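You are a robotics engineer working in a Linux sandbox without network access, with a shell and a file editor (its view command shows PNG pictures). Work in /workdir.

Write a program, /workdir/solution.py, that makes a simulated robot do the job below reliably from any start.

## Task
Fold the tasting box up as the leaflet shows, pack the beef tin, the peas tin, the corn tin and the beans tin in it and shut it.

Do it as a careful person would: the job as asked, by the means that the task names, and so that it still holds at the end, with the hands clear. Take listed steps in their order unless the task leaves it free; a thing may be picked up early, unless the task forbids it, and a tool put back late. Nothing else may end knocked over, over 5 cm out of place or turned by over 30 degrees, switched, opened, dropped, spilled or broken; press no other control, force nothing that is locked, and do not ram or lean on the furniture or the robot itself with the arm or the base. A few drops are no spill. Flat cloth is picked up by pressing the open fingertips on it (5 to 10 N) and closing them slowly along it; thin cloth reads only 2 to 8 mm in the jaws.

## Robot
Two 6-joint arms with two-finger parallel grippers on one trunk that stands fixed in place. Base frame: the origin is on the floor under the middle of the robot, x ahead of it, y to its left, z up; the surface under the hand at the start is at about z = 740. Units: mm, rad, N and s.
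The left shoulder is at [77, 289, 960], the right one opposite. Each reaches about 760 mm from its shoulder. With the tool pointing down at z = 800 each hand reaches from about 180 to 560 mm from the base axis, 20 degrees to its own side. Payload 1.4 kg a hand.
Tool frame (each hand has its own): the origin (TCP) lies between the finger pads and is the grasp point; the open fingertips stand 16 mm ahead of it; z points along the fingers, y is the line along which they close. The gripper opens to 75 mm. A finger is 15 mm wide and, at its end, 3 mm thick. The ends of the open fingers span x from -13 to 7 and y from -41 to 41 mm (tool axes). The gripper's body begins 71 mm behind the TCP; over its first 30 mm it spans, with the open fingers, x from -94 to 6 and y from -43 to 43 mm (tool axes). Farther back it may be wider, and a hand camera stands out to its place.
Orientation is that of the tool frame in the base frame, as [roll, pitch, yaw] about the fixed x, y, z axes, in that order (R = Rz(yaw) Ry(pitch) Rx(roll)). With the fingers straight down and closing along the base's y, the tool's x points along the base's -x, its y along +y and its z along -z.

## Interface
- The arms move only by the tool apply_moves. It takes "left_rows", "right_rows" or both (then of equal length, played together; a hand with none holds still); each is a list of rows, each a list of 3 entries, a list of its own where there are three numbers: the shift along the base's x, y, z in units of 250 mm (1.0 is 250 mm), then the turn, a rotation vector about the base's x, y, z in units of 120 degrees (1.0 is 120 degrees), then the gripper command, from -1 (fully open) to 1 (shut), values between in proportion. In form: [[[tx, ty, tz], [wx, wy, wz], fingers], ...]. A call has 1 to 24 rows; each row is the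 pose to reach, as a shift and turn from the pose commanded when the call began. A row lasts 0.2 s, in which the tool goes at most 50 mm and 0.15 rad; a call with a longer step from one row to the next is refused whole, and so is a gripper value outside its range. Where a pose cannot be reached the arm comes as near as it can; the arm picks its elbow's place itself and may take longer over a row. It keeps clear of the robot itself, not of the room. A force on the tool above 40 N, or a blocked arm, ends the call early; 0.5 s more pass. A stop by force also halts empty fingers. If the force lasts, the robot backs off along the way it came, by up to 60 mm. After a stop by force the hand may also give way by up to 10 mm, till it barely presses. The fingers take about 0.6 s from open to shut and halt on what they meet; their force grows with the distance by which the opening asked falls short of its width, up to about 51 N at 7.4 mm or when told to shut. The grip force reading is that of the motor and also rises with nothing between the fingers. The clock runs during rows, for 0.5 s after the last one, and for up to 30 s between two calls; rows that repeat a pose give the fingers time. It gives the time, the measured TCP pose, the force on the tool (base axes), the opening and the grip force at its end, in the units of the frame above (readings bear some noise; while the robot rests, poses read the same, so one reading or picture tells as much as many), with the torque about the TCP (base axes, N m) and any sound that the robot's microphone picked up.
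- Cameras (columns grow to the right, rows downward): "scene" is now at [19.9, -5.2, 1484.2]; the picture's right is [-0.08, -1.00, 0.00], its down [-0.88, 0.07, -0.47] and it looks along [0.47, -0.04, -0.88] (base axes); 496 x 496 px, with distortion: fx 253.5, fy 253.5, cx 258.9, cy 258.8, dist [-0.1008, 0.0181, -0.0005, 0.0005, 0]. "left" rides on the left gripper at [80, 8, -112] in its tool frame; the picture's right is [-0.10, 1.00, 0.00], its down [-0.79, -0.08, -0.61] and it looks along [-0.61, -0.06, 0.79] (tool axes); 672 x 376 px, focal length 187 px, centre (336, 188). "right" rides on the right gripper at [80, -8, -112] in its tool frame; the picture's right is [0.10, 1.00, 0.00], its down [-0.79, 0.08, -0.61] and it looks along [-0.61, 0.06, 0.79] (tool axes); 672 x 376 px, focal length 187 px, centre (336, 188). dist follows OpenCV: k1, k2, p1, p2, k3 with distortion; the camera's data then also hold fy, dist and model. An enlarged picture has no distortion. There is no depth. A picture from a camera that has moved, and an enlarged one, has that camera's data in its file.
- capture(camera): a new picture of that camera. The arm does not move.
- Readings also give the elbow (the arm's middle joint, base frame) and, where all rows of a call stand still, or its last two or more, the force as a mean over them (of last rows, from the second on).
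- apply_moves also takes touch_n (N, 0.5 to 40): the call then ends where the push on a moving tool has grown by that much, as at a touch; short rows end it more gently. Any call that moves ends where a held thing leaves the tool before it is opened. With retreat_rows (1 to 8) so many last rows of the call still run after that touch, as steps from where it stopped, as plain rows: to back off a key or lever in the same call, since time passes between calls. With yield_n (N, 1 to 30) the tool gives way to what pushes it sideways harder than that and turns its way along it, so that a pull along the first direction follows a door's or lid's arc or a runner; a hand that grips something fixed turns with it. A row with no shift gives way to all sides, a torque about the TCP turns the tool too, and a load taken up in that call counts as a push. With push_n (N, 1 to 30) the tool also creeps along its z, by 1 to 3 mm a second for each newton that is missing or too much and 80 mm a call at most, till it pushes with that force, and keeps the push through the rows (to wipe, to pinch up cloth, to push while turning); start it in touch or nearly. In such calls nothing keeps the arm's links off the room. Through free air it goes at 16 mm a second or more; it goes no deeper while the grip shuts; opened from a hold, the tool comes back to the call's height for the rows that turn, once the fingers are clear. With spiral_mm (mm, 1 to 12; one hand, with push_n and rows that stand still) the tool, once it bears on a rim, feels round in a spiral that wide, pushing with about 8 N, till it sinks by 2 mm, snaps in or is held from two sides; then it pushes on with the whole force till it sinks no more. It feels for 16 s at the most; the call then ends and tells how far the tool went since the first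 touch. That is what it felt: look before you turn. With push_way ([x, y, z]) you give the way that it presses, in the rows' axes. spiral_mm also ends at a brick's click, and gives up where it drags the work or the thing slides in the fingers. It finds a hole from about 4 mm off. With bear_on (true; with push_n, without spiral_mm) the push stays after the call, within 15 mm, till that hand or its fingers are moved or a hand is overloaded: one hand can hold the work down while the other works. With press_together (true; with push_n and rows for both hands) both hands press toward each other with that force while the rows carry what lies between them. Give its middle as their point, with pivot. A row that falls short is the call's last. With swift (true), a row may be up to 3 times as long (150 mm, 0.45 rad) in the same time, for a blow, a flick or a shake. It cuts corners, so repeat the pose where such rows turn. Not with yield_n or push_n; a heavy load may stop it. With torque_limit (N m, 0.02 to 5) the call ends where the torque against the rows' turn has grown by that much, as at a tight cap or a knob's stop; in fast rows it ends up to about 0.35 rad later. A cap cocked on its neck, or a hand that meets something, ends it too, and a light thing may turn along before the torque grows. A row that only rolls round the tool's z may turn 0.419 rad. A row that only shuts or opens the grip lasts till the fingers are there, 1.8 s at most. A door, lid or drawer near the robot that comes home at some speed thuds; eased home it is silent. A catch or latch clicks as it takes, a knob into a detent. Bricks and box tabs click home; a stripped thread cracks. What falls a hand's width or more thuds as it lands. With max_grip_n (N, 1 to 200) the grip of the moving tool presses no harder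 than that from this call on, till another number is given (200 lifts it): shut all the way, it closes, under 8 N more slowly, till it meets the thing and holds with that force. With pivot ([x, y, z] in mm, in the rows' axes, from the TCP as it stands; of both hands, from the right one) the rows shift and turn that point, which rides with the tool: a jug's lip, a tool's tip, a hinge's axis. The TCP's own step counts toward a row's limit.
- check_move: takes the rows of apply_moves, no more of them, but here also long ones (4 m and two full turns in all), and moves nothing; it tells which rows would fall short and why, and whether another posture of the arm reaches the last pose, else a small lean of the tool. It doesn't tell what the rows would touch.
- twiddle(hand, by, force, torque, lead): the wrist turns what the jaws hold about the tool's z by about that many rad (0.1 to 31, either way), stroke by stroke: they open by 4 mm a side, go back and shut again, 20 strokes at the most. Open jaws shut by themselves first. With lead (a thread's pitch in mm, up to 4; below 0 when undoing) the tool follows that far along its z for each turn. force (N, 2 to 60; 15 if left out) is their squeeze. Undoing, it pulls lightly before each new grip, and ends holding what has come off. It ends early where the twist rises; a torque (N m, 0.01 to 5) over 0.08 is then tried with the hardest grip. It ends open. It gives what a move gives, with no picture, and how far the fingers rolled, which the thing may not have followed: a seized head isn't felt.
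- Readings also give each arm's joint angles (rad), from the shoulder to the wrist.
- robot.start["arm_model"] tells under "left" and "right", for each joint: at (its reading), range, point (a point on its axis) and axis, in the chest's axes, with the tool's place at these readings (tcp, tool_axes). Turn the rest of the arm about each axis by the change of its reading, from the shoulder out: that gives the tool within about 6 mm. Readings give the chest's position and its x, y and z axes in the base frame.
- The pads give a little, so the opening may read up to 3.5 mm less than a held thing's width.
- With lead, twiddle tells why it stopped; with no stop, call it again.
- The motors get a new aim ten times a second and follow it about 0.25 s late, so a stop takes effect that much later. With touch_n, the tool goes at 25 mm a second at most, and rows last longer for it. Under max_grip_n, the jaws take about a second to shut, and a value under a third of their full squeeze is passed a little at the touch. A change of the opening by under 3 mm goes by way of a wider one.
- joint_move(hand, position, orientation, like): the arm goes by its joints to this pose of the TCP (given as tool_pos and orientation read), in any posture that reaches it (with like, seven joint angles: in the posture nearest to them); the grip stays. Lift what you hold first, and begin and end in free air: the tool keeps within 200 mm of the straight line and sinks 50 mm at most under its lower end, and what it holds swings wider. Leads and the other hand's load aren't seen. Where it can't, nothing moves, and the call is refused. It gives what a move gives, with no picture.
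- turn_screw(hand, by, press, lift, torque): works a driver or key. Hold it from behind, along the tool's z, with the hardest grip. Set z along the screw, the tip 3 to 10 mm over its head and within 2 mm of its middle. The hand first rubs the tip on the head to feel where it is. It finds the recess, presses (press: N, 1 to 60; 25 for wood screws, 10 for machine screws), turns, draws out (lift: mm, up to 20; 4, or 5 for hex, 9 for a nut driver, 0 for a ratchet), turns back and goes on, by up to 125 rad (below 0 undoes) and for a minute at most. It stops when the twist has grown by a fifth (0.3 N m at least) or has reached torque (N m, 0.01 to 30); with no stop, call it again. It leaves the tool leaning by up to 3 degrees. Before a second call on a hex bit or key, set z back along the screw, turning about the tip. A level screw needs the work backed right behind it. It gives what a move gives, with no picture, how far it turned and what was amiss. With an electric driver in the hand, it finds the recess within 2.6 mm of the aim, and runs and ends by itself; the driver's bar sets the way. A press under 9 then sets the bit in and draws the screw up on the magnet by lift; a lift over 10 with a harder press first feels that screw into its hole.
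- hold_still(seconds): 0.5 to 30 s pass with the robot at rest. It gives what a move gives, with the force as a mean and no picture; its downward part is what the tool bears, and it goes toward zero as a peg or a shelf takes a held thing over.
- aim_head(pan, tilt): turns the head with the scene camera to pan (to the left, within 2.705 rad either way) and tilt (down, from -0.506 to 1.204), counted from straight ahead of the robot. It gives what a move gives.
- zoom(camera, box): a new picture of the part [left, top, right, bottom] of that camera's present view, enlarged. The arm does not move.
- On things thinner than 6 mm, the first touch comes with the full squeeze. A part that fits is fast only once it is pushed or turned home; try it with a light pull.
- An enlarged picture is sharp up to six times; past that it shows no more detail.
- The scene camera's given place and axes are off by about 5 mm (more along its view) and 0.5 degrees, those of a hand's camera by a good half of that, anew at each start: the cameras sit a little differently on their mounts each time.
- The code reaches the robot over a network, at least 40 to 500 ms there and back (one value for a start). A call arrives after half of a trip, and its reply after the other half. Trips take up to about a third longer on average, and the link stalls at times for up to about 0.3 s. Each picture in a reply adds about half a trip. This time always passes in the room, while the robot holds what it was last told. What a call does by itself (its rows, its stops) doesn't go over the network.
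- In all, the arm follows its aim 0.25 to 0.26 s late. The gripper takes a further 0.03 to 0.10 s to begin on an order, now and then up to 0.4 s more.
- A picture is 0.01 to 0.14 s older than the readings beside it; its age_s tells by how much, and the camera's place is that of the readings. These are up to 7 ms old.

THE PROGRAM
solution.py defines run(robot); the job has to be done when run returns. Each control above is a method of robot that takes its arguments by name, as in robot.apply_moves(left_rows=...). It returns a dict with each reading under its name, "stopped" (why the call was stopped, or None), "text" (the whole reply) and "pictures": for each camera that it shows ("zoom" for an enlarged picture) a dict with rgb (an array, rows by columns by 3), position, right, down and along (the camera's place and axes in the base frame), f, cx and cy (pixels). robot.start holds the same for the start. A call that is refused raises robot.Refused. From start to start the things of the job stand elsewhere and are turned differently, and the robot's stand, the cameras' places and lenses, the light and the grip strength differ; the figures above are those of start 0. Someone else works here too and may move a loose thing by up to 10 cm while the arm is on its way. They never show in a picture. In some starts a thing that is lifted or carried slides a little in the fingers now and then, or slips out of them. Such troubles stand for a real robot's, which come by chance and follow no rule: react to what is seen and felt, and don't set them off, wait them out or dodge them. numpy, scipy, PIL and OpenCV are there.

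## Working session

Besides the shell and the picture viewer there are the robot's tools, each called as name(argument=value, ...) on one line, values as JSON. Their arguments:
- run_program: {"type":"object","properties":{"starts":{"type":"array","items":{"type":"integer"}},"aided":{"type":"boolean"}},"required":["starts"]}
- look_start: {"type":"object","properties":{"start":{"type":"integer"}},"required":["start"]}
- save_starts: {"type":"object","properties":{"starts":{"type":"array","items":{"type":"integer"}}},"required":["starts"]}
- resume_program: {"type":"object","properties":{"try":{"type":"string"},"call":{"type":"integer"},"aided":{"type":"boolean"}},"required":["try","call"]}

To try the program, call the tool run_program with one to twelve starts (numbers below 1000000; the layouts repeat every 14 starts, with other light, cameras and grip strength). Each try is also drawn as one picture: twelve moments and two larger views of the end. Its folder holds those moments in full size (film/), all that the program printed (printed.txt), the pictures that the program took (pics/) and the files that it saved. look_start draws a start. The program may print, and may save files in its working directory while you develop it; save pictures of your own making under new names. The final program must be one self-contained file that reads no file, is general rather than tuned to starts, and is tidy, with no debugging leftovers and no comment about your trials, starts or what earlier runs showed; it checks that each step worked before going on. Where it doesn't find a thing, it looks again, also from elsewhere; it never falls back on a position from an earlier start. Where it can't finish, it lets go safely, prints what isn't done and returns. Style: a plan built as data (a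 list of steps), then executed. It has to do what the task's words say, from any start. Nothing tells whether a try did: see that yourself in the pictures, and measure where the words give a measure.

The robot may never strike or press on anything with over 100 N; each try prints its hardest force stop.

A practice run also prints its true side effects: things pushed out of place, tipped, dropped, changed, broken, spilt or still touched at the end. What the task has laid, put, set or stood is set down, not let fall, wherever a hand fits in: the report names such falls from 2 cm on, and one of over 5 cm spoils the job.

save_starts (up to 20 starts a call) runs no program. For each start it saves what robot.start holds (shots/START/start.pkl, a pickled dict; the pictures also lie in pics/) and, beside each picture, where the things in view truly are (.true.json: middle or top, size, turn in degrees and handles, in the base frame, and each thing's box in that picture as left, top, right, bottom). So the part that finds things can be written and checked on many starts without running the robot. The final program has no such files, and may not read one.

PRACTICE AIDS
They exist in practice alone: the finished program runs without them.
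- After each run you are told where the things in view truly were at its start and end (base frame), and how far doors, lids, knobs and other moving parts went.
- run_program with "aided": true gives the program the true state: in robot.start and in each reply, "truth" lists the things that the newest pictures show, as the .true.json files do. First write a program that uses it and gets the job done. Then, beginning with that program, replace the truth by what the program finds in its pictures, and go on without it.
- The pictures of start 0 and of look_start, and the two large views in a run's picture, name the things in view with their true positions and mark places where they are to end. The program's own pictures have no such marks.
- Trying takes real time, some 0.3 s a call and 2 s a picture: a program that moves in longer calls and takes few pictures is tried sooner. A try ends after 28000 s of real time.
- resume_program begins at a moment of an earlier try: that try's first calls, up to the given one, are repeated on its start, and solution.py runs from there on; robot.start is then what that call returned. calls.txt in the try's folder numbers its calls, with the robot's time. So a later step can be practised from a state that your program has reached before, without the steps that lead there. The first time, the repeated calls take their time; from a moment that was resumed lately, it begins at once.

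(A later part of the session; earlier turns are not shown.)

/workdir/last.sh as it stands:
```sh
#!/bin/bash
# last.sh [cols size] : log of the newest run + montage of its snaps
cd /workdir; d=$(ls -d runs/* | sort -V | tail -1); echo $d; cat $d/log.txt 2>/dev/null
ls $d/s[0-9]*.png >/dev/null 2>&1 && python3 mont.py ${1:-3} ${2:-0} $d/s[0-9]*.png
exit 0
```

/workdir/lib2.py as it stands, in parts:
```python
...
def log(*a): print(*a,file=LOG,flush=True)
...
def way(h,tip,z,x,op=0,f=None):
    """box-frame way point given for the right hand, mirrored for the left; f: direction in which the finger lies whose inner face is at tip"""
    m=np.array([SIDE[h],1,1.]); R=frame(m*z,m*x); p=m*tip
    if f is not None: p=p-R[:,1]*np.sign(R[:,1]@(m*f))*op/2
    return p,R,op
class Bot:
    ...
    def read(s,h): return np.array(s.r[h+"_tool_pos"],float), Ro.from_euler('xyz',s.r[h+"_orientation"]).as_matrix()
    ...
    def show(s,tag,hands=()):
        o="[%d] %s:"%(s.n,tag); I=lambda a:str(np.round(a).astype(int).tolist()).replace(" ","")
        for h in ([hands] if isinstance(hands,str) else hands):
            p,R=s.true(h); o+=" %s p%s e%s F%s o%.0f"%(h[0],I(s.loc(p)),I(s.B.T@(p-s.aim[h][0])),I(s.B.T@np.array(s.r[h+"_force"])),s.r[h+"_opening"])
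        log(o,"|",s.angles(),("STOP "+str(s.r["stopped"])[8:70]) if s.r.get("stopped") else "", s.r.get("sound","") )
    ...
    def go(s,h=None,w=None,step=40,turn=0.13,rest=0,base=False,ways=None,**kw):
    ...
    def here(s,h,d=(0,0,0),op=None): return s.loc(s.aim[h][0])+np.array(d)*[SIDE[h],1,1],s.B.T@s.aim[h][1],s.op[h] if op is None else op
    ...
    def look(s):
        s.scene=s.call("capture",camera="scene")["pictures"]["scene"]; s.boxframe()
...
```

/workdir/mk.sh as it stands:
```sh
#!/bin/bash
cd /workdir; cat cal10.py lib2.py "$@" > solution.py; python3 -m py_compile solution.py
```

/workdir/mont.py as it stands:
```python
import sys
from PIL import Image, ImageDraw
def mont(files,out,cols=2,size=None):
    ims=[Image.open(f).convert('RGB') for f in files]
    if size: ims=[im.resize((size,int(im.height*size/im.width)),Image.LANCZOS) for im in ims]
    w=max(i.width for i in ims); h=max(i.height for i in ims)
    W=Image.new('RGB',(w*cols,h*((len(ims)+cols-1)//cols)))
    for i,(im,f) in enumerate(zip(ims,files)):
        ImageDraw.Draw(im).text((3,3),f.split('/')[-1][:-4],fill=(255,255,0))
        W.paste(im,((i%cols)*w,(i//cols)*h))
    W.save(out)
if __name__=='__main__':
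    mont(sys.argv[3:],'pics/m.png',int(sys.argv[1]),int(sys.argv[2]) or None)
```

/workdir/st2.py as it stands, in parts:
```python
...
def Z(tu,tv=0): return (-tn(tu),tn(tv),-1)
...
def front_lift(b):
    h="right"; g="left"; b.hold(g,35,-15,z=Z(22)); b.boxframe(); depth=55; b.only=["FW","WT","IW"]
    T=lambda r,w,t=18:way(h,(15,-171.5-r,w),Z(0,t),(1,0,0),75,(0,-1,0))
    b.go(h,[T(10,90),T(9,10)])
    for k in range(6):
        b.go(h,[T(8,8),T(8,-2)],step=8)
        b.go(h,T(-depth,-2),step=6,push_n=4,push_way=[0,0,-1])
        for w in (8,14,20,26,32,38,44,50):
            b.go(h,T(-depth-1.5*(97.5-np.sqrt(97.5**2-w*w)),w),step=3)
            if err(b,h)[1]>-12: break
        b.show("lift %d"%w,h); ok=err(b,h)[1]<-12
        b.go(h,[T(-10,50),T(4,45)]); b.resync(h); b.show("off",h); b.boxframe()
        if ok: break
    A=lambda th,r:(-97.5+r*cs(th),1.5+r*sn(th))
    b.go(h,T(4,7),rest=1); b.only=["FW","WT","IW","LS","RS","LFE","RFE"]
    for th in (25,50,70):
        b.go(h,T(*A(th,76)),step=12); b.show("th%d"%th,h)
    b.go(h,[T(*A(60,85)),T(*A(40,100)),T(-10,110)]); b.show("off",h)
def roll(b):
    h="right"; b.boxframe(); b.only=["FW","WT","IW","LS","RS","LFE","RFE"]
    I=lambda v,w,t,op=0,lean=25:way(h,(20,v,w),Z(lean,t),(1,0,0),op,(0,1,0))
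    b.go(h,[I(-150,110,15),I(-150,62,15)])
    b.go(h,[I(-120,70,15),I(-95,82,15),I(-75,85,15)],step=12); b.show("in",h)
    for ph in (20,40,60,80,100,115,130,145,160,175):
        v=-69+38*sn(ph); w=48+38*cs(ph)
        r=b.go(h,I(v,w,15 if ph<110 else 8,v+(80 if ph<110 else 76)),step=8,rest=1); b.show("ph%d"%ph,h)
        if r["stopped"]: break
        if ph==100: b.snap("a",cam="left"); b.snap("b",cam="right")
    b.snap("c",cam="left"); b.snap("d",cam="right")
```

```bash
cd /workdir && ./last.sh 2 | cut -c1-250 | tail -n +8
```

```text
[80] b40: r p[84,101,14] e[0,0,0] F[-1,3,0] o50 | RBE=50 RFE=67 RS=91 box[2 0 1] y-86 t0  
[81] b130: r p[76,39,17] e[3,-3,-3] F[-3,6,-1] o30 | RBE=145 RFE=67 RS=87 box[2 0 1] y-86 t0  
   left: stopped in row 5 (right hand): the held thing left the tool; the commanded pose is now the measured one
[83] b: r p[86,38,18] e[1,2,-2] F[0,2,-1] o8 | RBE=172 RFE=67 RS=91 box[3 0 1] y-86 t0  
[84] open: r p[85,38,19] e[0,2,-1] F[2,-3,0] o50 | RBE=142 RFE=67 RS=85 box[3 0 1] y-86 t0  
[85] off: | RBE=94 RFE=67 RS=79 box[3 0 1] y-86 t0  
[92] f0: l p[-123,-101,23] e[-1,-1,1] F[0,0,2] o0 | LBE=-25 LFE=-25 LS=84 box[0 0 1] y-86 t0  
[93] f40: l p[-62,-111,20] e[-2,-8,-2] F[-2,-1,1] o0 | LBE=-25 LFE=37 LS=86 box[0 0 1] y-86 t0  
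[94] f: l p[-52,-43,22] e[4,-1,0] F[-2,-3,1] o0 | LBE=-25 LFE=135 LS=80 box[0 0 1] y-86 t0  
[96] off: | LBE=-25 LFE=68 LS=79 box[-1  0  1] y-86 t0  
[97] b0: l p[-136,92,19] e[-4,-3,2] F[0,-1,1] o20 | LBE=-25 LFE=68 LS=79 box[-1  0  1] y-86 t0  
[98] b40: l p[-84,103,13] e[0,2,-2] F[0,1,-1] o50 | LBE=49 LFE=68 LS=92 box[-1  0  1] y-86 t0  
[99] b130: l p[-76,45,18] e[-2,3,-2] F[2,4,-1] o28 | LBE=141 LFE=68 LS=91 box[-1  0  1] y-86 t0  
[100] b: l p[-86,41,18] e[-1,5,-2] F[0,2,-2] o7 | LBE=172 LFE=68 LS=91 box[-2  0  1] y-86 t0  
[101] open: l p[-86,38,18] e[-1,2,-2] F[1,4,0] o50 | LBE=144 LFE=68 LS=86 box[-2  0  1] y-86 t0  
[102] off: | LBE=95 LFE=68 LS=79 box[-2  0  1] y-86 t0  
[106] ears done: | LBE=93 LFE=68 LS=79 RBE=93 RFE=67 RS=79 box[0 0 1] y-86 t0  
[119] lift 50: r p[28,-82,59] e[13,-22,-2] F[1,-5,5] o75 | IW=14 WT=63 box[ 9 13  1] y-84 t0  
[121] off: r p[15,-142,56] e[0,-2,0] F[-2,1,0] o75 | WT=29 box[ 9 13  1] y-84 t0  
[123] th25: r p[16,-112,41] e[1,-5,-4] F[-1,-2,-2] o75 | FW=4 IW=5 LFE=68 LS=79 RFE=67 RS=79 WT=45 box[0 0 1] y-84 t0  
[124] th50: r p[16,-93,66] e[1,-6,-5] F[0,0,-3] o75 | FW=20 IW=6 LFE=68 LS=79 RFE=67 RS=79 WT=50 box[0 0 1] y-84 t0  
[125] th70: r p[16,-70,83] e[1,-6,-1] F[3,-4,0] o75 | FW=41 IW=6 LFE=70 LS=75 RFE=70 RS=75 WT=50 box[0 0 1] y-84 t0  
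[126] off: r p[12,-124,119] e[-3,2,-3] F[1,1,-2] o75 | FW=16 IW=1 LFE=68 LS=75 RFE=67 RS=75 WT=29 box[0 0 1] y-84 t0  
[128] in: r p[20,-73,87] e[0,2,2] F[2,-3,0] o0 | FW=16 IW=1 LFE=68 LS=75 RFE=67 RS=75 WT=29 box[1 0 1] y-84 t0  
[129] ph20: r p[21,-68,82] e[1,0,1] F[1,-2,1] o24 | FW=16 IW=1 LFE=68 LS=75 RFE=67 RS=75 WT=29 box[1 0 1] y-84 t0  
[130] ph40: r p[24,-63,72] e[4,-1,-1] F[2,-3,1] o36 | FW=16 IW=1 LFE=68 LS=75 RFE=67 RS=75 WT=29 box[1 0 1] y-84 t0  
[131] ph60: r p[22,-57,62] e[2,0,0] F[-1,-1,2] o44 | FW=16 IW=1 LFE=68 LS=75 RFE=67 RS=75 WT=29 box[1 0 1] y-84 t0  
[132] ph80: r p[21,-55,50] e[1,0,2] F[0,0,2] o49 | FW=16 IW=1 LFE=68 LS=75 RFE=67 RS=75 WT=29 box[1 0 1] y-84 t0  
[133] ph100: r p[21,-55,37] e[1,0,2] F[0,-1,2] o49 | FW=16 IW=1 LFE=68 LS=75 RFE=67 RS=75 WT=29 box[1 0 1] y-84 t0  
[136] ph115: r p[19,-51,32] e[-1,4,3] F[2,-4,0] o41 | FW=16 IW=1 LFE=68 LS=75 RFE=67 RS=75 WT=29 box[1 0 1] y-84 t0  
[137] ph130: r p[21,-58,23] e[1,0,2] F[0,-1,1] o36 | FW=16 IW=1 LFE=68 LS=75 RFE=67 RS=75 WT=29 box[1 0 1] y-84 t0  
[138] ph145: r p[21,-62,16] e[1,0,1] F[1,-2,1] o29 | FW=16 IW=1 LFE=68 LS=75 RFE=64 RS=75 WT=29 box[1 0 1] y-84 t0  
[139] ph160: r p[21,-66,11] e[1,0,0] F[1,1,2] o20 | FW=16 IW=1 LFE=68 LS=75 RFE=61 RS=75 WT=29 box[1 0 1] y-84 t0  
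[140] ph175: r p[20,-70,10] e[0,0,0] F[-1,2,2] o10 | FW=16 IW=1 LFE=68 LS=75 RFE=61 RS=75 WT=29 box[1 0 1] y-84 t0  
```

```bash
cd /workdir && python3 - <<'E'
s=open('st2.py').read()
s=s.replace('depth=55; b.only=["FW","WT","IW"]','depth=44; b.only=["FW","WT","IW"]')
old=s[s.index("    A=lambda th,r:"):s.index("def roll")]
new='''    P=lambda th,r,lean,op=75,t=18:way(h,(15,-74-r*cs(th),1.5+r*sn(th)),Z(lean,t),(1,0,0),op,(0,-1,0))
    b.go(h,T(4,7),rest=1); b.only=["FW","WT","IW","LS","RS","LFE","RFE"]
    for th,r,lean,op in ((12,72,5,75),(25,58,10,75),(40,48,15,70),(60,42,20,65),(80,38,25,60),(100,38,25,55)):
        b.go(h,P(th,r,lean,op),step=10); b.show("th%d"%th,h)
    b.go(h,[P(70,50,25),P(40,80,25),P(45,130,25)]); b.show("off",h)
'''
s=s.replace(old,new)
open('st2.py','w').write(s)
E
cat > e12.py <<'E'
def run(robot):
    b=Bot(robot); b.n=106; b.look(); b.show("start")
    front_lift(b); roll(b)
E
./mk.sh st2.py e12.py
```

```text
(no output)
```

resume_program(try="032_start10", call=106, aided=true)

```text
start 10: the program ran to its end; ended at 207 s after 40 calls; force stops 0; side effects: tasting box is still touched; picture: runs/033_start10/film.png
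truly, at the start (base frame, mm): tasting box middle [403.0, 40.0, 741.0], turned -86.0 degrees; beef tin middle [214.0, 257.0, 750.0], turned 88.0 degrees; tasting box inside top [405.0, 40.0, 743.0], turned -86.0 degrees; peas tin middle [488.0, 292.0, 750.0], turned 14.0 degrees; corn tin middle [229.0, -272.0, 750.0], turned -59.0 degrees; beans tin middle [345.0, -193.0, 750.0], turned -159.0 degrees; tasting box right front ear middle [311.0, -77.0, 741.0], turned to -0.0 degrees (shut 90.0, open 0.0); tasting box right side middle [410.0, -70.0, 741.0], turned to 0.0 degrees (shut 90.0, open 0.0); tasting box left front ear middle [296.0, 143.0, 741.0], turned to -0.0 degrees (shut 90.0, open 0.0); tasting box right back ear middle [507.0, -63.0, 741.0], turned to 0.0 degrees (shut 90.0, open 0.0); tasting box left side middle [396.0, 150.0, 741.0], turned to 0.0 degrees (shut 90.0, open 0.0); tasting box front wall middle [306.0, 33.0, 741.0], turned to -0.0 degrees (shut 90.0, open 0.0); tasting box wall top middle [279.0, 31.0, 741.0], turned to -0.0 degrees (shut 90.0, open 0.0); tasting box inner wall middle [252.0, 30.0, 741.0], turned to 0.0 degrees (shut 90.0, open 0.0); tasting box back wall middle [501.0, 46.0, 741.0], turned to -0.0 degrees (shut 90.0, open 0.0); tasting box left back ear middle [493.0, 156.0, 741.0], turned to 0.0 degrees (shut 90.0, open 0.0)
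truly, at the end (base frame, mm): tasting box middle [428.0, 23.0, 741.0], turned -82.0 degrees; beef tin middle [214.0, 257.0, 750.0], turned 88.0 degrees; tasting box inside top [429.0, 24.0, 743.0], turned -82.0 degrees; peas tin middle [488.0, 292.0, 750.0], turned 14.0 degrees; corn tin middle [229.0, -272.0, 750.0], turned -59.0 degrees; beans tin middle [345.0, -193.0, 750.0], turned -159.0 degrees; tasting box right front ear middle [351.0, -56.0, 770.0], turned to 56.3 degrees (shut 90.0, open 0.0); tasting box front wall middle [331.0, 9.0, 741.0], turned to 0.0 degrees (shut 90.0, open 0.0); tasting box left side middle [415.0, 114.0, 765.0], turned to 77.8 degrees (shut 90.0, open 0.0); tasting box wall top middle [304.0, 6.0, 742.0], turned to 9.9 degrees (shut 90.0, open 0.0); tasting box left front ear middle [337.0, 76.0, 770.0], turned to 67.6 degrees (shut 90.0, open 0.0); tasting box inner wall middle [279.0, 2.0, 747.0], turned to -0.3 degrees (shut 90.0, open 0.0); tasting box left back ear middle [488.0, 98.0, 770.0], turned to 89.8 degrees (shut 90.0, open 0.0); tasting box right side middle [441.0, -67.0, 765.0], turned to 78.1 degrees (shut 90.0, open 0.0); tasting box back wall middle [524.0, 37.0, 741.0], turned to 0.1 degrees (shut 90.0, open 0.0); tasting box right back ear middle [505.0, -32.0, 770.0], turned to 93.4 degrees (shut 90.0, open 0.0)
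truly, parts that move: tasting box right front ear turns from 90 (shut) to 0 (open) degrees: -0 at the start, -23.9 to 132.8 on the way, 56.3 at the end; tasting box right side turns from 90 (shut) to 0 (open) degrees: 0 at the start, 0 to 91.5 on the way, 78.1 at the end; tasting box left front ear turns from 90 (shut) to 0 (open) degrees: -0 at the start, -25.4 to 134.8 on the way, 67.6 at the end; tasting box right back ear turns from 90 (shut) to 0 (open) degrees: 0 at the start, -23.9 to 172.1 on the way, 93.4 at the end; tasting box left side turns from 90 (shut) to 0 (open) degrees: 0 at the start, 0 to 92 on the way, 77.8 at the end; tasting box front wall turns from 90 (shut) to 0 (open) degrees: -0 at the start, -0.1 to 10.3 on the way, 0 at the end; tasting box wall top turns from 90 (shut) to 0 (open) degrees: -0 at the start, -0 to 30.5 on the way, 9.9 at the end; tasting box inner wall turns from 90 (shut) to 0 (open) degrees: 0 at the start, -1.4 to 14.3 on the way, -0.3 at the end
```

```bash
cd /workdir && ./last.sh 2 | cut -c1-250
```

```text
runs/033_start10
[107] start: | LBE=90 LFE=68 LS=78 RBE=94 RFE=67 RS=78 box[0 0 1] y-87 t0  
[120] lift 50: r p[31,-103,55] e[16,-32,-7] F[0,-7,1] o75 | FW=8 IW=14 WT=30 box[ 8 10  1] y-85 t0  
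[122] off: r p[16,-140,57] e[1,0,1] F[3,-1,1] o75 | IW=-1 WT=9 box[ 8 10  1] y-85 t0  
[124] th12: r p[21,-131,21] e[6,-23,-8] F[-3,-5,-1] o75 | IW=1 LFE=68 LS=78 RFE=67 RS=78 WT=12 box[1 1 1] y-85 t0  
[125] th25: r p[25,-126,27] e[10,-35,-11] F[-4,-7,1] o75 | IW=5 LFE=68 LS=78 RFE=67 RS=78 WT=18 box[3 3 1] y-85 t0  
[126] th40: r p[29,-122,29] e[14,-44,-14] F[-4,-8,2] o71 | IW=6 LFE=68 LS=78 RFE=67 RS=78 WT=20 box[6 7 1] y-84 t0  
[127] th60: r p[33,-117,31] e[18,-53,-17] F[-1,-11,3] o66 | IW=8 LFE=68 LS=78 RFE=66 RS=78 WT=23 box[ 8 10  1] y-83 t0  
[128] th80: r p[38,-114,28] e[23,-62,-20] F[-2,-9,4] o62 | IW=8 LFE=68 LS=78 RFE=66 RS=78 WT=21 box[ 9 15  1] y-82 t0  
   TEXT 129 
[129] th100: r p[38,-115,27] e[23,-74,-20] F[4,-20,8] o56 | IW=8 LFE=68 LS=78 RFE=66 RS=78 WT=22 box[ 9 15  1] y-82 t0  
[130] off: r p[9,-127,108] e[-6,3,3] F[-2,1,-1] o75 | LFE=68 LS=78 RFE=66 RS=78 WT=10 box[ 9 15  1] y-82 t0  
[132] in: r p[20,-72,87] e[0,3,2] F[2,-3,1] o0 | LFE=68 LS=78 RFE=66 RS=78 WT=10 box[0 0 1] y-82 t0  
[133] ph20: r p[21,-67,81] e[1,1,0] F[2,-3,0] o24 | LFE=68 LS=78 RFE=66 RS=78 WT=10 box[0 0 1] y-82 t0  
[134] ph40: r p[22,-63,73] e[2,-1,0] F[2,-3,2] o36 | LFE=68 LS=78 RFE=66 RS=78 WT=10 box[0 0 1] y-82 t0  
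[135] ph60: r p[21,-58,63] e[1,-1,1] F[0,1,3] o44 | LFE=68 LS=78 RFE=66 RS=78 WT=10 box[0 0 1] y-82 t0  
[136] ph80: r p[22,-57,48] e[2,-2,0] F[0,-2,1] o48 | LFE=68 LS=78 RFE=66 RS=78 WT=10 box[0 0 1] y-82 t0  
[137] ph100: r p[22,-55,36] e[2,0,1] F[0,-1,2] o48 | LFE=68 LS=78 RFE=66 RS=78 WT=10 box[0 0 1] y-82 t0  
[140] ph115: r p[21,-54,30] e[1,1,1] F[1,-2,1] o41 | LFE=68 LS=78 RFE=66 RS=78 WT=10 box[0 0 1] y-82 t0  
[141] ph130: r p[22,-58,23] e[2,0,1] F[0,0,2] o36 | LFE=68 LS=78 RFE=66 RS=78 WT=10 box[0 0 1] y-82 t0  
[142] ph145: r p[21,-62,17] e[1,0,2] F[0,0,1] o29 | LFE=68 LS=78 RFE=64 RS=78 WT=10 box[1 0 1] y-82 t0  
[143] ph160: r p[22,-67,12] e[2,-1,1] F[0,1,0] o20 | LFE=68 LS=78 RFE=61 RS=78 WT=10 box[1 0 1] y-82 t0  
[144] ph175: r p[23,-71,8] e[3,-1,-1] F[-2,2,-2] o10 | LFE=68 LS=78 RFE=56 RS=78 WT=10 box[1 0 1] y-82 t0  
```

```bash
cd /workdir && python3 - <<'E'
s=open('st2.py').read()
old=s[s.index("    b.go(h,T(4,7),rest=1)"):s.index('    b.go(h,[P(70,50,25)')]
new='''    b.only=["FW","WT","IW","LS","RS","LFE","RFE"]
    b.go(h,[T(8,8),T(8,-2)],step=8); b.go(h,T(-20,-2),step=6,push_n=4,push_way=[0,0,-1]); b.show("in",h)
    for th,r,lean,op in ((12,77,0,75),(25,76,0,75),(40,74,5,75),(52,66,10,75),(62,54,15,70),(78,42,20,65),(100,38,25,55)):
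        b.go(h,P(th,r,lean,op),step=8); b.show("th%d"%th,h)
'''
s=s.replace(old,new)
open('st2.py','w').write(s)
E
./mk.sh st2.py e12.py
```

```text
(no output)
```

resume_program(try="032_start10", call=106, aided=true)

```text
start 10: the program ran to its end; ended at 210 s after 42 calls; force stops 0; side effects: tasting box is still touched; picture: runs/034_start10/film.png
truly, at the start (base frame, mm): tasting box middle [403.0, 40.0, 741.0], turned -86.0 degrees; beef tin middle [214.0, 257.0, 750.0], turned 88.0 degrees; tasting box inside top [405.0, 40.0, 743.0], turned -86.0 degrees; peas tin middle [488.0, 292.0, 750.0], turned 14.0 degrees; corn tin middle [229.0, -272.0, 750.0], turned -59.0 degrees; beans tin middle [345.0, -193.0, 750.0], turned -159.0 degrees; tasting box right front ear middle [311.0, -77.0, 741.0], turned to -0.0 degrees (shut 90.0, open 0.0); tasting box right side middle [410.0, -70.0, 741.0], turned to 0.0 degrees (shut 90.0, open 0.0); tasting box left front ear middle [296.0, 143.0, 741.0], turned to -0.0 degrees (shut 90.0, open 0.0); tasting box right back ear middle [507.0, -63.0, 741.0], turned to 0.0 degrees (shut 90.0, open 0.0); tasting box left side middle [396.0, 150.0, 741.0], turned to 0.0 degrees (shut 90.0, open 0.0); tasting box front wall middle [306.0, 33.0, 741.0], turned to -0.0 degrees (shut 90.0, open 0.0); tasting box wall top middle [279.0, 31.0, 741.0], turned to -0.0 degrees (shut 90.0, open 0.0); tasting box inner wall middle [252.0, 30.0, 741.0], turned to 0.0 degrees (shut 90.0, open 0.0); tasting box back wall middle [501.0, 46.0, 741.0], turned to -0.0 degrees (shut 90.0, open 0.0); tasting box left back ear middle [493.0, 156.0, 741.0], turned to 0.0 degrees (shut 90.0, open 0.0)
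truly, at the end (base frame, mm): tasting box middle [412.0, 30.0, 741.0], turned -85.0 degrees; beef tin middle [214.0, 257.0, 750.0], turned 88.0 degrees; tasting box inside top [413.0, 30.0, 743.0], turned -85.0 degrees; peas tin middle [488.0, 292.0, 750.0], turned 14.0 degrees; corn tin middle [229.0, -272.0, 750.0], turned -59.0 degrees; beans tin middle [345.0, -193.0, 750.0], turned -159.0 degrees; tasting box right front ear middle [332.0, -43.0, 769.0], turned to 59.9 degrees (shut 90.0, open 0.0); tasting box front wall middle [314.0, 22.0, 743.0], turned to 3.9 degrees (shut 90.0, open 0.0); tasting box left side middle [404.0, 121.0, 765.0], turned to 78.7 degrees (shut 90.0, open 0.0); tasting box wall top middle [290.0, 20.0, 748.0], turned to 64.2 degrees (shut 90.0, open 0.0); tasting box inner wall middle [280.0, 20.0, 773.0], turned to 1.4 degrees (shut 90.0, open 0.0); tasting box left front ear middle [325.0, 88.0, 770.0], turned to 67.9 degrees (shut 90.0, open 0.0); tasting box left back ear middle [477.0, 101.0, 770.0], turned to 90.0 degrees (shut 90.0, open 0.0); tasting box right side middle [419.0, -60.0, 765.0], turned to 79.2 degrees (shut 90.0, open 0.0); tasting box back wall middle [509.0, 38.0, 741.0], turned to 0.1 degrees (shut 90.0, open 0.0); tasting box right back ear middle [486.0, -29.0, 769.0], turned to 93.5 degrees (shut 90.0, open 0.0)
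truly, parts that move: tasting box right front ear turns from 90 (shut) to 0 (open) degrees: -0 at the start, -0 to 88.4 on the way, 59.9 at the end; tasting box right side turns from 90 (shut) to 0 (open) degrees: 0 at the start, 0 to 79.2 on the way, 79.2 at the end; tasting box left front ear turns from 90 (shut) to 0 (open) degrees: -0 at the start, -0 to 88.4 on the way, 67.9 at the end; tasting box right back ear turns from 90 (shut) to 0 (open) degrees: 0 at the start, 0 to 93.8 on the way, 93.5 at the end; tasting box left side turns from 90 (shut) to 0 (open) degrees: 0 at the start, 0 to 78.7 on the way, 78.7 at the end; tasting box front wall turns from 90 (shut) to 0 (open) degrees: -0 at the start, -0 to 17 on the way, 3.9 at the end; tasting box wall top turns from 90 (shut) to 0 (open) degrees: -0 at the start, -0 to 129.4 on the way, 64.2 at the end; tasting box inner wall turns from 90 (shut) to 0 (open) degrees: 0 at the start, -1.3 to 14.3 on the way, 1.4 at the end
```

```bash
cd /workdir && ./last.sh 2 | cut -c1-250
```

```text
runs/034_start10
[107] start: | LBE=90 LFE=68 LS=78 RBE=94 RFE=67 RS=78 box[0 0 1] y-87 t0  
[120] lift 50: r p[30,-103,56] e[15,-32,-5] F[0,-6,1] o75 | FW=8 IW=14 WT=32 box[ 7 10  1] y-86 t0  
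[122] off: r p[17,-141,58] e[2,-1,1] F[3,-1,1] o75 | IW=-1 WT=12 box[7 9 1] y-86 t0  
[124] in: r p[18,-132,10] e[3,-16,0] F[-3,-5,7] o75 | IW=-1 LFE=68 LS=78 RFE=67 RS=78 WT=12 box[0 0 1] y-86 t0  
[125] th12: r p[17,-127,25] e[2,-14,-4] F[-1,-4,-1] o75 | FW=2 IW=4 LFE=68 LS=78 RFE=67 RS=78 WT=21 box[0 0 1] y-86 t0  
[126] th25: r p[16,-120,40] e[1,-13,-5] F[-1,-4,-3] o75 | FW=8 IW=6 LFE=68 LS=78 RFE=67 RS=78 WT=26 box[0 0 1] y-86 t0  
[127] th40: r p[17,-106,58] e[2,-11,-3] F[-5,-1,-1] o75 | FW=15 IW=10 LFE=68 LS=78 RFE=67 RS=78 WT=35 box[0 1 1] y-86 t0  
[128] th52: r p[18,-92,61] e[3,-13,-4] F[-4,-2,-1] o75 | FW=17 IW=12 LFE=68 LS=78 RFE=67 RS=78 WT=47 box[0 1 1] y-85 t0  
[129] th62: r p[21,-82,56] e[6,-16,-4] F[-3,-1,0] o70 | FW=13 IW=12 LFE=68 LS=78 RFE=67 RS=78 WT=71 box[1 1 1] y-85 t0  
[130] th78: r p[21,-67,49] e[6,-15,-4] F[0,-4,1] o65 | FW=12 IW=10 LFE=71 LS=78 RFE=71 RS=78 WT=106 box[1 1 1] y-85 t0  
[131] th100: r p[22,-56,44] e[7,-15,-3] F[-1,-1,2] o55 | FW=10 IW=8 LFE=88 LS=79 RFE=88 RS=79 WT=129 box[1 1 1] y-85 t0  
[132] off: r p[9,-130,108] e[-6,0,3] F[-2,2,0] o75 | FW=4 IW=1 LFE=68 LS=79 RFE=67 RS=79 WT=64 box[1 1 1] y-85 t0  
[134] in: r p[21,-73,89] e[1,2,4] F[2,-2,0] o0 | FW=4 IW=1 LFE=68 LS=79 RFE=67 RS=79 WT=64 box[0 0 1] y-85 t0  
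[135] ph20: r p[21,-67,84] e[1,1,3] F[2,-3,0] o24 | FW=4 IW=1 LFE=68 LS=79 RFE=67 RS=79 WT=64 box[0 0 1] y-85 t0  
[136] ph40: r p[23,-63,75] e[3,-2,2] F[3,-3,1] o36 | FW=4 IW=1 LFE=68 LS=79 RFE=67 RS=79 WT=64 box[0 0 1] y-85 t0  
[137] ph60: r p[22,-59,63] e[2,-2,2] F[2,-2,2] o44 | FW=4 IW=1 LFE=68 LS=79 RFE=67 RS=79 WT=64 box[0 0 1] y-85 t0  
[138] ph80: r p[21,-56,51] e[1,-1,3] F[0,0,2] o49 | FW=4 IW=1 LFE=68 LS=79 RFE=67 RS=79 WT=64 box[0 0 1] y-85 t0  
[139] ph100: r p[21,-56,38] e[1,-1,3] F[-1,0,1] o49 | FW=4 IW=1 LFE=68 LS=79 RFE=67 RS=79 WT=64 box[0 0 1] y-85 t0  
[142] ph115: r p[20,-53,33] e[0,2,4] F[1,-3,1] o42 | FW=4 IW=1 LFE=68 LS=79 RFE=67 RS=79 WT=64 box[0 0 1] y-85 t0  
[143] ph130: r p[21,-58,25] e[1,0,4] F[0,0,1] o36 | FW=4 IW=1 LFE=68 LS=79 RFE=67 RS=79 WT=64 box[0 0 1] y-85 t0  
[144] ph145: r p[22,-62,19] e[2,-1,4] F[1,0,1] o29 | FW=4 IW=1 LFE=68 LS=79 RFE=65 RS=79 WT=64 box[1 0 1] y-85 t0  
[145] ph160: r p[21,-66,15] e[1,0,4] F[1,1,1] o20 | FW=4 IW=1 LFE=68 LS=79 RFE=64 RS=79 WT=64 box[1 0 1] y-85 t0  
[146] ph175: r p[22,-72,11] e[2,-1,2] F[-1,1,0] o11 | FW=4 IW=1 LFE=68 LS=79 RFE=60 RS=79 WT=64 box[1 0 1] y-85 t0  
```

```bash
cd /workdir && python3 - <<'E'
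s=open('st2.py').read()
s=s.replace("((12,77,0,75),(25,76,0,75),(40,74,5,75),(52,66,10,75),(62,54,15,70),(78,42,20,65),(100,38,25,55))","((12,77,0,75),(25,77,0,75),(40,77,5,65),(55,77,10,55),(70,77,15,45),(85,76,20,35),(100,74,25,30),(112,72,25,30))")
s=s.replace("b.go(h,[P(70,50,25),P(40,80,25),P(45,130,25)])","b.go(h,[P(90,76,25,30),P(65,76,25,40),P(45,80,25,50),P(40,115,25,60),P(55,150,25,60)])")
old=s[s.index("    b.go(h,[I(-150,110,15)"):s.index("    for ph in")]
new='''    A=lambda th,r:I(-74-r*cs(th),1.5+r*sn(th),15)
    b.go(h,[I(-155,120,15),A(38,90),A(45,76)]); b.show("at",h)
    for th in (70,90,105): b.go(h,[A(th-10,76),A(th,76)],step=10); b.show("th%d"%th,h)
'''
s=s.replace(old,new).replace("for ph in (20,40,60,80,100,115,130,145,160,175):","for ph in (60,80,100,115,130,145,160,175):")
s=s.replace("v=-69+38*sn(ph); w=48+38*cs(ph)","v=-69+34*sn(ph); w=48+34*cs(ph)")
s=s.replace('''    b.go(h,[P(90,76''','''    assert b.truth["front wall"]["now"]>60
    b.go(h,[P(90,76''')
open('st2.py','w').write(s)
E
cat > e12.py <<'E'
def run(robot):
    b=Bot(robot); b.n=106; b.look(); b.show("start")
    front_lift(b); roll(b)
E
./mk.sh st2.py e12.py
```

```text
(no output)
```

resume_program(try="032_start10", call=106, aided=true)

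```text
start 10: the program ran to its end; ended at 210 s after 44 calls; force stops 0; side effects: tasting box is still touched; tasting box front is still touched; tasting box inner is still touched; picture: runs/035_start10/film.png
truly, at the start (base frame, mm): tasting box middle [403.0, 40.0, 741.0], turned -86.0 degrees; beef tin middle [214.0, 257.0, 750.0], turned 88.0 degrees; tasting box inside top [405.0, 40.0, 743.0], turned -86.0 degrees; peas tin middle [488.0, 292.0, 750.0], turned 14.0 degrees; corn tin middle [229.0, -272.0, 750.0], turned -59.0 degrees; beans tin middle [345.0, -193.0, 750.0], turned -159.0 degrees; tasting box right front ear middle [311.0, -77.0, 741.0], turned to -0.0 degrees (shut 90.0, open 0.0); tasting box right side middle [410.0, -70.0, 741.0], turned to 0.0 degrees (shut 90.0, open 0.0); tasting box left front ear middle [296.0, 143.0, 741.0], turned to -0.0 degrees (shut 90.0, open 0.0); tasting box right back ear middle [507.0, -63.0, 741.0], turned to 0.0 degrees (shut 90.0, open 0.0); tasting box left side middle [396.0, 150.0, 741.0], turned to 0.0 degrees (shut 90.0, open 0.0); tasting box front wall middle [306.0, 33.0, 741.0], turned to -0.0 degrees (shut 90.0, open 0.0); tasting box wall top middle [279.0, 31.0, 741.0], turned to -0.0 degrees (shut 90.0, open 0.0); tasting box inner wall middle [252.0, 30.0, 741.0], turned to 0.0 degrees (shut 90.0, open 0.0); tasting box back wall middle [501.0, 46.0, 741.0], turned to -0.0 degrees (shut 90.0, open 0.0); tasting box left back ear middle [493.0, 156.0, 741.0], turned to 0.0 degrees (shut 90.0, open 0.0)
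truly, at the end (base frame, mm): tasting box middle [412.0, 30.0, 741.0], turned -85.0 degrees; beef tin middle [214.0, 257.0, 750.0], turned 88.0 degrees; tasting box inside top [414.0, 31.0, 743.0], turned -85.0 degrees; peas tin middle [488.0, 292.0, 750.0], turned 14.0 degrees; corn tin middle [229.0, -272.0, 750.0], turned -59.0 degrees; beans tin middle [345.0, -193.0, 750.0], turned -159.0 degrees; tasting box wall top middle [340.0, 24.0, 788.0], turned to 91.4 degrees (shut 90.0, open 0.0); tasting box front wall middle [337.0, 24.0, 765.0], turned to 88.7 degrees (shut 90.0, open 0.0); tasting box inner wall middle [352.0, 25.0, 767.0], turned to 69.7 degrees (shut 90.0, open 0.0); tasting box right front ear middle [346.0, -33.0, 765.0], turned to 89.5 degrees (shut 90.0, open 0.0); tasting box left side middle [405.0, 116.0, 765.0], turned to 90.2 degrees (shut 90.0, open 0.0); tasting box left front ear middle [336.0, 81.0, 765.0], turned to 89.5 degrees (shut 90.0, open 0.0); tasting box left back ear middle [477.0, 96.0, 765.0], turned to 90.0 degrees (shut 90.0, open 0.0); tasting box right side middle [419.0, -56.0, 765.0], turned to 90.2 degrees (shut 90.0, open 0.0); tasting box back wall middle [509.0, 39.0, 741.0], turned to 0.1 degrees (shut 90.0, open 0.0); tasting box right back ear middle [486.0, -24.0, 765.0], turned to 93.5 degrees (shut 90.0, open 0.0)
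truly, parts that move: tasting box right front ear turns from 90 (shut) to 0 (open) degrees: -0 at the start, -0 to 111.3 on the way, 89.5 at the end; tasting box right side turns from 90 (shut) to 0 (open) degrees: 0 at the start, 0 to 90.3 on the way, 90.2 at the end; tasting box left front ear turns from 90 (shut) to 0 (open) degrees: -0 at the start, -0 to 111.4 on the way, 89.5 at the end; tasting box right back ear turns from 90 (shut) to 0 (open) degrees: 0 at the start, 0 to 93.8 on the way, 93.5 at the end; tasting box left side turns from 90 (shut) to 0 (open) degrees: 0 at the start, 0 to 90.3 on the way, 90.2 at the end; tasting box front wall turns from 90 (shut) to 0 (open) degrees: -0 at the start, -0 to 95.8 on the way, 88.7 at the end; tasting box wall top turns from 90 (shut) to 0 (open) degrees: -0 at the start, -0 to 97.9 on the way, 91.4 at the end; tasting box inner wall turns from 90 (shut) to 0 (open) degrees: 0 at the start, -1.2 to 69.7 on the way, 69.7 at the end
```

```bash
cd /workdir && ./last.sh 2 | cut -c1-250
```

```text
runs/035_start10
[107] start: | LBE=90 LFE=68 LS=78 RBE=94 RFE=67 RS=78 box[0 0 1] y-87 t0  
[120] lift 50: r p[30,-104,55] e[15,-33,-7] F[1,-6,0] o75 | FW=8 IW=14 WT=31 box[ 8 10  1] y-86 t0  
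[122] off: r p[17,-140,58] e[2,0,2] F[3,-2,0] o75 | IW=-1 WT=12 box[ 8 10  1] y-86 t0  
[124] in: r p[17,-133,9] e[2,-17,0] F[2,-9,4] o75 | IW=-1 LFE=68 LS=78 RFE=67 RS=78 WT=12 box[0 0 1] y-86 t0  
[125] th12: r p[17,-128,25] e[2,-15,-4] F[-2,-3,0] o75 | FW=2 IW=4 LFE=68 LS=78 RFE=67 RS=78 WT=20 box[0 0 1] y-85 t0  
[126] th25: r p[16,-122,41] e[1,-14,-4] F[0,-3,-2] o75 | FW=9 IW=6 LFE=68 LS=78 RFE=67 RS=78 WT=25 box[0 0 1] y-85 t0  
[127] th40: r p[16,-111,59] e[1,-9,-2] F[-5,-1,-1] o65 | FW=19 IW=10 LFE=68 LS=78 RFE=67 RS=78 WT=31 box[0 0 1] y-85 t0  
[128] th55: r p[17,-100,71] e[2,-8,-2] F[-3,0,-1] o55 | FW=31 IW=10 LFE=68 LS=78 RFE=67 RS=78 WT=32 box[1 0 1] y-85 t0  
[129] th70: r p[18,-89,79] e[3,-10,-2] F[-3,0,0] o46 | FW=45 IW=9 LFE=71 LS=74 RFE=71 RS=73 WT=31 box[1 0 1] y-85 t0  
[130] th85: r p[20,-76,81] e[5,-12,-2] F[-3,-2,1] o35 | FW=60 IW=9 LFE=78 LS=72 RFE=78 RS=72 WT=31 box[1 0 1] y-85 t0  
[131] th100: r p[19,-54,79] e[4,-7,0] F[0,-3,2] o30 | FW=85 IW=5 LFE=88 LS=72 RFE=88 RS=72 WT=24 box[1 0 1] y-85 t0  
[132] th112: r p[18,-41,73] e[3,-9,0] F[3,-7,4] o30 | FW=95 IW=6 LFE=107 LS=73 RFE=107 RS=73 WT=29 box[1 0 1] y-85 t0  
[133] off: r p[9,-129,137] e[-6,2,3] F[0,0,-1] o60 | FW=45 IW=1 LFE=70 LS=73 RFE=70 RS=73 WT=15 box[1 0 1] y-85 t0  
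[134] at: r p[24,-131,57] e[4,-3,2] F[3,-3,2] o0 | FW=48 IW=2 LFE=72 LS=72 RFE=72 RS=72 WT=16 box[0 0 1] y-85 t0  
[135] th70: r p[19,-101,76] e[-1,-1,3] F[1,-2,1] o0 | FW=66 IW=2 LFE=80 LS=72 RFE=80 RS=72 WT=17 box[0 0 1] y-85 t0  
[136] th90: r p[20,-76,79] e[0,-2,2] F[2,-4,1] o0 | FW=83 IW=2 LFE=87 LS=72 RFE=87 RS=72 WT=17 box[0 0 1] y-85 t0  
[137] th105: r p[20,-60,77] e[0,-6,2] F[3,-5,1] o0 | FW=93 IW=4 LFE=99 LS=72 RFE=99 RS=72 WT=22 box[0 0 1] y-85 t0  
[138] ph60: r p[20,-62,65] e[0,-3,6] F[2,-3,9] o41 | FW=96 IW=13 LFE=111 LS=73 RFE=111 RS=73 WT=40 box[0 0 1] y-85 t0  
[139] ph80: r p[21,-63,55] e[1,-6,7] F[3,-7,16] o44 | FW=89 IW=12 LFE=104 LS=81 RFE=104 RS=81 WT=64 box[0 0 1] y-85 t0  
[140] ph100: r p[19,-59,42] e[-1,-2,5] F[0,-2,5] o45 | FW=86 IW=10 LFE=89 LS=89 RFE=89 RS=89 WT=91 box[0 0 1] y-85 t0  
[143] ph115: r p[19,-58,38] e[-1,-1,7] F[2,-5,6] o38 | FW=88 IW=14 LFE=90 LS=90 RFE=90 RS=90 WT=98 box[0 0 1] y-85 t0  
[144] ph130: r p[18,-61,31] e[-2,-2,7] F[1,-2,9] o33 | FW=88 IW=27 LFE=90 LS=90 RFE=90 RS=90 WT=98 box[0 0 1] y-85 t0  
   left: stopped in row 2 (right hand): the held thing left the tool; the commanded pose is now the measured one
[146] ph145: r p[18,-64,24] e[-2,-2,5] F[3,-3,6] o25 | FW=88 IW=51 LFE=90 LS=90 RFE=90 RS=90 WT=98 box[1 0 1] y-85 t0  
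[147] ph160: r p[16,-68,21] e[-4,-1,6] F[1,0,13] o19 | FW=89 IW=62 LFE=90 LS=90 RFE=90 RS=90 WT=97 box[1 0 1] y-85 t0  
[148] ph175: r p[16,-69,21] e[-4,2,7] F[2,-2,13] o18 | FW=89 IW=68 LFE=90 LS=90 RFE=90 RS=90 WT=92 box[1 0 1] y-85 t0  
```

View /workdir/pics/m.png

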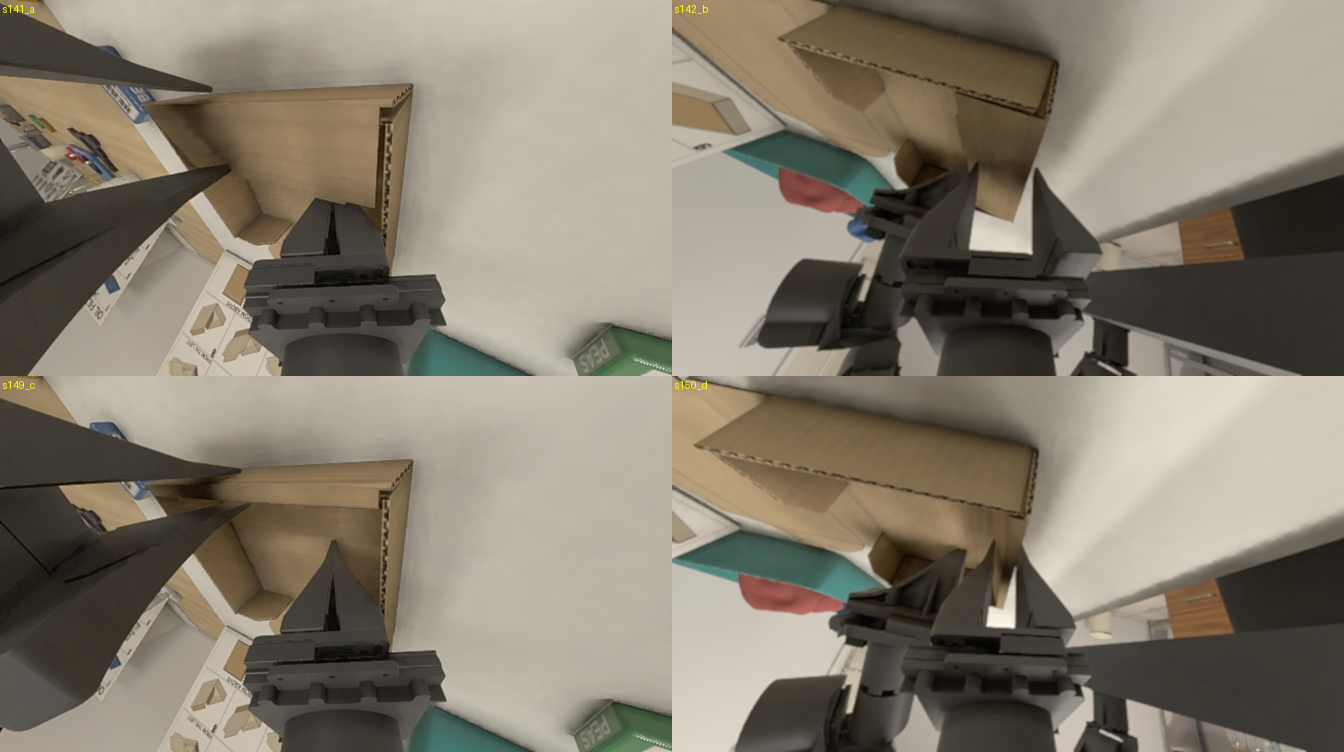

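```bash
cd /workdir && cat > e13.py <<'E'
def run(robot):
    b=Bot(robot); b.n=148; b.look(); h="right"; b.only=["FW","WT","IW"]
    b.aim[h]=(b.aim[h][0]-[0,0,4],b.aim[h][1]); b.cmd[h]=(b.cmd[h][0]-[0,0,4],b.cmd[h][1]); b.show("start",h); log(b.r["right_gripper_force"])
    for k in range(2):
        r=b.go(h,b.here(h,op=0),rest=4); b.show("shut",h); log(r["right_gripper_force"],r["text"][:300].replace("\n"," ") if k==0 else "",[k for k in r])
    r=b.go(h,b.here(h,(0,0,7),op=0),rest=4); b.show("up",h); log(r["right_gripper_force"])
    b.go(h,b.here(h,op=16),rest=3); b.show("open",h)
    b.go(h,b.here(h,(0,0,-10),op=16),rest=1); b.show("down",h)
    r=b.go(h,b.here(h,op=0),rest=4); b.show("shut",h); log(r["right_gripper_force"],r["text"][-300:].replace("\n"," "))
    b.go(h,b.here(h,op=30),rest=3); b.show("open",h)
E
./mk.sh st2.py e13.py
```

```text
(no output)
```

resume_program(try="035_start10", call=148, aided=true)

```text
start 10: the program ran to its end; ended at 223 s after 8 calls; force stops 0; side effects: tasting box is still touched; tasting box inner is still touched; picture: runs/036_start10/film.png
truly, at the start (base frame, mm): tasting box middle [403.0, 40.0, 741.0], turned -86.0 degrees; beef tin middle [214.0, 257.0, 750.0], turned 88.0 degrees; tasting box inside top [405.0, 40.0, 743.0], turned -86.0 degrees; peas tin middle [488.0, 292.0, 750.0], turned 14.0 degrees; corn tin middle [229.0, -272.0, 750.0], turned -59.0 degrees; beans tin middle [345.0, -193.0, 750.0], turned -159.0 degrees; tasting box right front ear middle [311.0, -77.0, 741.0], turned to -0.0 degrees (shut 90.0, open 0.0); tasting box right side middle [410.0, -70.0, 741.0], turned to 0.0 degrees (shut 90.0, open 0.0); tasting box left front ear middle [296.0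, 143.0, 741.0], turned to -0.0 degrees (shut 90.0, open 0.0); tasting box right back ear middle [507.0, -63.0, 741.0], turned to 0.0 degrees (shut 90.0, open 0.0); tasting box left side middle [396.0, 150.0, 741.0], turned to 0.0 degrees (shut 90.0, open 0.0); tasting box front wall middle [306.0, 33.0, 741.0], turned to -0.0 degrees (shut 90.0, open 0.0); tasting box wall top middle [279.0, 31.0, 741.0], turned to -0.0 degrees (shut 90.0, open 0.0); tasting box inner wall middle [252.0, 30.0, 741.0], turned to 0.0 degrees (shut 90.0, open 0.0); tasting box back wall middle [501.0, 46.0, 741.0], turned to -0.0 degrees (shut 90.0, open 0.0); tasting box left back ear middle [493.0, 156.0, 741.0], turned to 0.0 degrees (shut 90.0, open 0.0)
truly, at the end (base frame, mm): tasting box middle [411.0, 30.0, 741.0], turned -85.0 degrees; beef tin middle [214.0, 257.0, 750.0], turned 88.0 degrees; tasting box inside top [413.0, 30.0, 743.0], turned -85.0 degrees; peas tin middle [488.0, 292.0, 750.0], turned 14.0 degrees; corn tin middle [229.0, -272.0, 750.0], turned -59.0 degrees; beans tin middle [345.0, -193.0, 750.0], turned -159.0 degrees; tasting box front wall middle [337.0, 23.0, 765.0], turned to 89.3 degrees (shut 90.0, open 0.0); tasting box inner wall middle [346.0, 24.0, 768.0], turned to 102.6 degrees (shut 90.0, open 0.0); tasting box right front ear middle [346.0, -33.0, 765.0], turned to 89.6 degrees (shut 90.0, open 0.0); tasting box wall top middle [340.0, 24.0, 790.0], turned to 71.1 degrees (shut 90.0, open 0.0); tasting box left side middle [404.0, 116.0, 765.0], turned to 90.0 degrees (shut 90.0, open 0.0); tasting box left front ear middle [336.0, 81.0, 765.0], turned to 89.6 degrees (shut 90.0, open 0.0); tasting box left back ear middle [477.0, 95.0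, 765.0], turned to 90.0 degrees (shut 90.0, open 0.0); tasting box right side middle [419.0, -57.0, 765.0], turned to 90.0 degrees (shut 90.0, open 0.0); tasting box back wall middle [509.0, 38.0, 741.0], turned to 0.1 degrees (shut 90.0, open 0.0); tasting box right back ear middle [485.0, -25.0, 765.0], turned to 93.6 degrees (shut 90.0, open 0.0)
truly, parts that move: tasting box right front ear turns from 90 (shut) to 0 (open) degrees: -0 at the start, -0 to 111.3 on the way, 89.6 at the end; tasting box right side turns from 90 (shut) to 0 (open) degrees: 0 at the start, 0 to 90.2 on the way, 90 at the end; tasting box left front ear turns from 90 (shut) to 0 (open) degrees: -0 at the start, -0 to 111.3 on the way, 89.6 at the end; tasting box right back ear turns from 90 (shut) to 0 (open) degrees: 0 at the start, 0 to 93.8 on the way, 93.6 at the end; tasting box left side turns from 90 (shut) to 0 (open) degrees: 0 at the start, 0 to 90.2 on the way, 90 at the end; tasting box front wall turns from 90 (shut) to 0 (open) degrees: -0 at the start, -0 to 95.7 on the way, 89.3 at the end; tasting box wall top turns from 90 (shut) to 0 (open) degrees: -0 at the start, -0 to 97.9 on the way, 71.1 at the end; tasting box inner wall turns from 90 (shut) to 0 (open) degrees: 0 at the start, -1.4 to 102.6 on the way, 102.6 at the end
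```

```bash
cd /workdir && ./last.sh 2 | cut -c1-700
```

```text
runs/036_start10
[149] start: r p[17,-68,13] e[0,0,4] F[4,-6,13] o16 | FW=89 IW=87 WT=80 box[0 0 1] y-85 t0  
54.8
[150] shut: r p[18,-68,13] e[0,0,4] F[3,-7,14] o16 | FW=89 IW=90 WT=78 box[0 0 1] y-85 t0  
54.2 time: 213.4 left_tool_pos: [388.9, 68.5, 758.1] left_orientation: [-2.646, -0.006, -3.096] left_force: [1.7, 6.6, 20.7] left_mean force: [1.53, 6.87, 20.62] left_still pressing with: 20 left_torque: [0.01, -0.04, 0.07] left_opening: 0.0 left_gripper_force: 42.2 left_joint angles: [0.386, 0.759, 0.0, ['stopped', 'text', 'time', 'left_tool_pos', 'left_orientation', 'left_force', 'left_mean force', 'left_still pressing with', 'left_torque', 'left_opening', 'left_gripper_force', 'left_joint angles', 'left_elbow', 'right_tool_pos', 'right_orientation', 'right_force', 'right_mean force', 'right_torque', 'right_opening', 'right_gripper_force', 'right_joint angles', 'right_elbow', "right joints
[151] shut: r p[17,-68,13] e[0,-1,4] F[4,-7,13] o15 | FW=89 IW=93 WT=77 box[0 0 1] y-85 t0  
55.0  ['stopped', 'text', 'time', 'left_tool_pos', 'left_orientation', 'left_force', 'left_mean force', 'left_still pressing with', 'left_torque', 'left_opening', 'left_gripper_force', 'left_joint angles', 'left_elbow', 'right_tool_pos', 'right_orientation', 'right_force', 'right_mean force', 'right_torque', 'right_opening', 'right_gripper_force', 'right_joint angles', 'right_elbow', "right joints allow a turn about the tool's z of", 'chest position', 'chest axes', 'head pan, tilt', 'truth', 'pictures']
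[152] up: r p[17,-68,15] e[0,-1,-2] F[1,-1,2] o14 | FW=89 IW=96 WT=75 box[0 0 1] y-85 t0  
52.5
[153] open: r p[19,-69,14] e[2,-1,-2] F[-1,0,0] o16 | FW=89 IW=94 WT=75 box[0 0 1] y-85 t0  
[154] down: r p[20,-68,6] e[3,-1,0] F[0,0,5] o15 | FW=89 IW=97 WT=74 box[0 0 1] y-85 t0  
[155] shut: r p[20,-69,6] e[3,-2,0] F[1,-1,4] o14 | FW=89 IW=102 WT=72 box[0 0 1] y-85 t0  
54.9 angles: [0.789, 0.592, 0.0, 2.023, 0.126, 1.321, -0.867] right_elbow: [180.0, -182.1, 1178.8] right joints allow a turn about the tool's z of: [2.967, -1.047] chest position: [-0.2, 0.4, 960.0] chest axes: [[1.0, 0.0, 0.0002], [0.0, 1.0, -0.0001], [-0.0002, 0.0001, 1.0]] head pan, tilt: [0.01, 1.14]
[156] open: r p[20,-70,5] e[3,-2,-1] F[1,-2,1] o30 | FW=89 IW=103 WT=71 box[ 0 -1  1] y-85 t0  
```

```bash
cd /workdir && cat > e13.py <<'E'
def run(robot):
    b=Bot(robot); b.n=146; b.look(); h="right"; b.only=["FW","WT","IW"]; b.show("start",h)
    I=lambda v,w,t,op=0,lean=25:way(h,(20,v,w),Z(lean,t),(1,0,0),op,(0,1,0))
    b.go(h,[I(-50,20,2,28),I(-50,12,-3,28)],step=5,rest=1); b.show("down",h)
    for k in range(2):
        r=b.go(h,I(-70,12,-3,0),step=50,rest=3); b.show("shut",h); log(r["right_gripper_force"],r.get("sound"),[k for k in r if 'left' not in k and 'right' not in k])
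    r=b.go(h,b.here(h,(0,0,4),op=0),rest=4); b.show("up",h); log(r["right_gripper_force"],[k for k in r if 'left' not in k and 'right' not in k])
    b.go(h,b.here(h,op=30),rest=3); b.show("open",h)
E
./mk.sh st2.py e13.py
```

```text
(no output)
```

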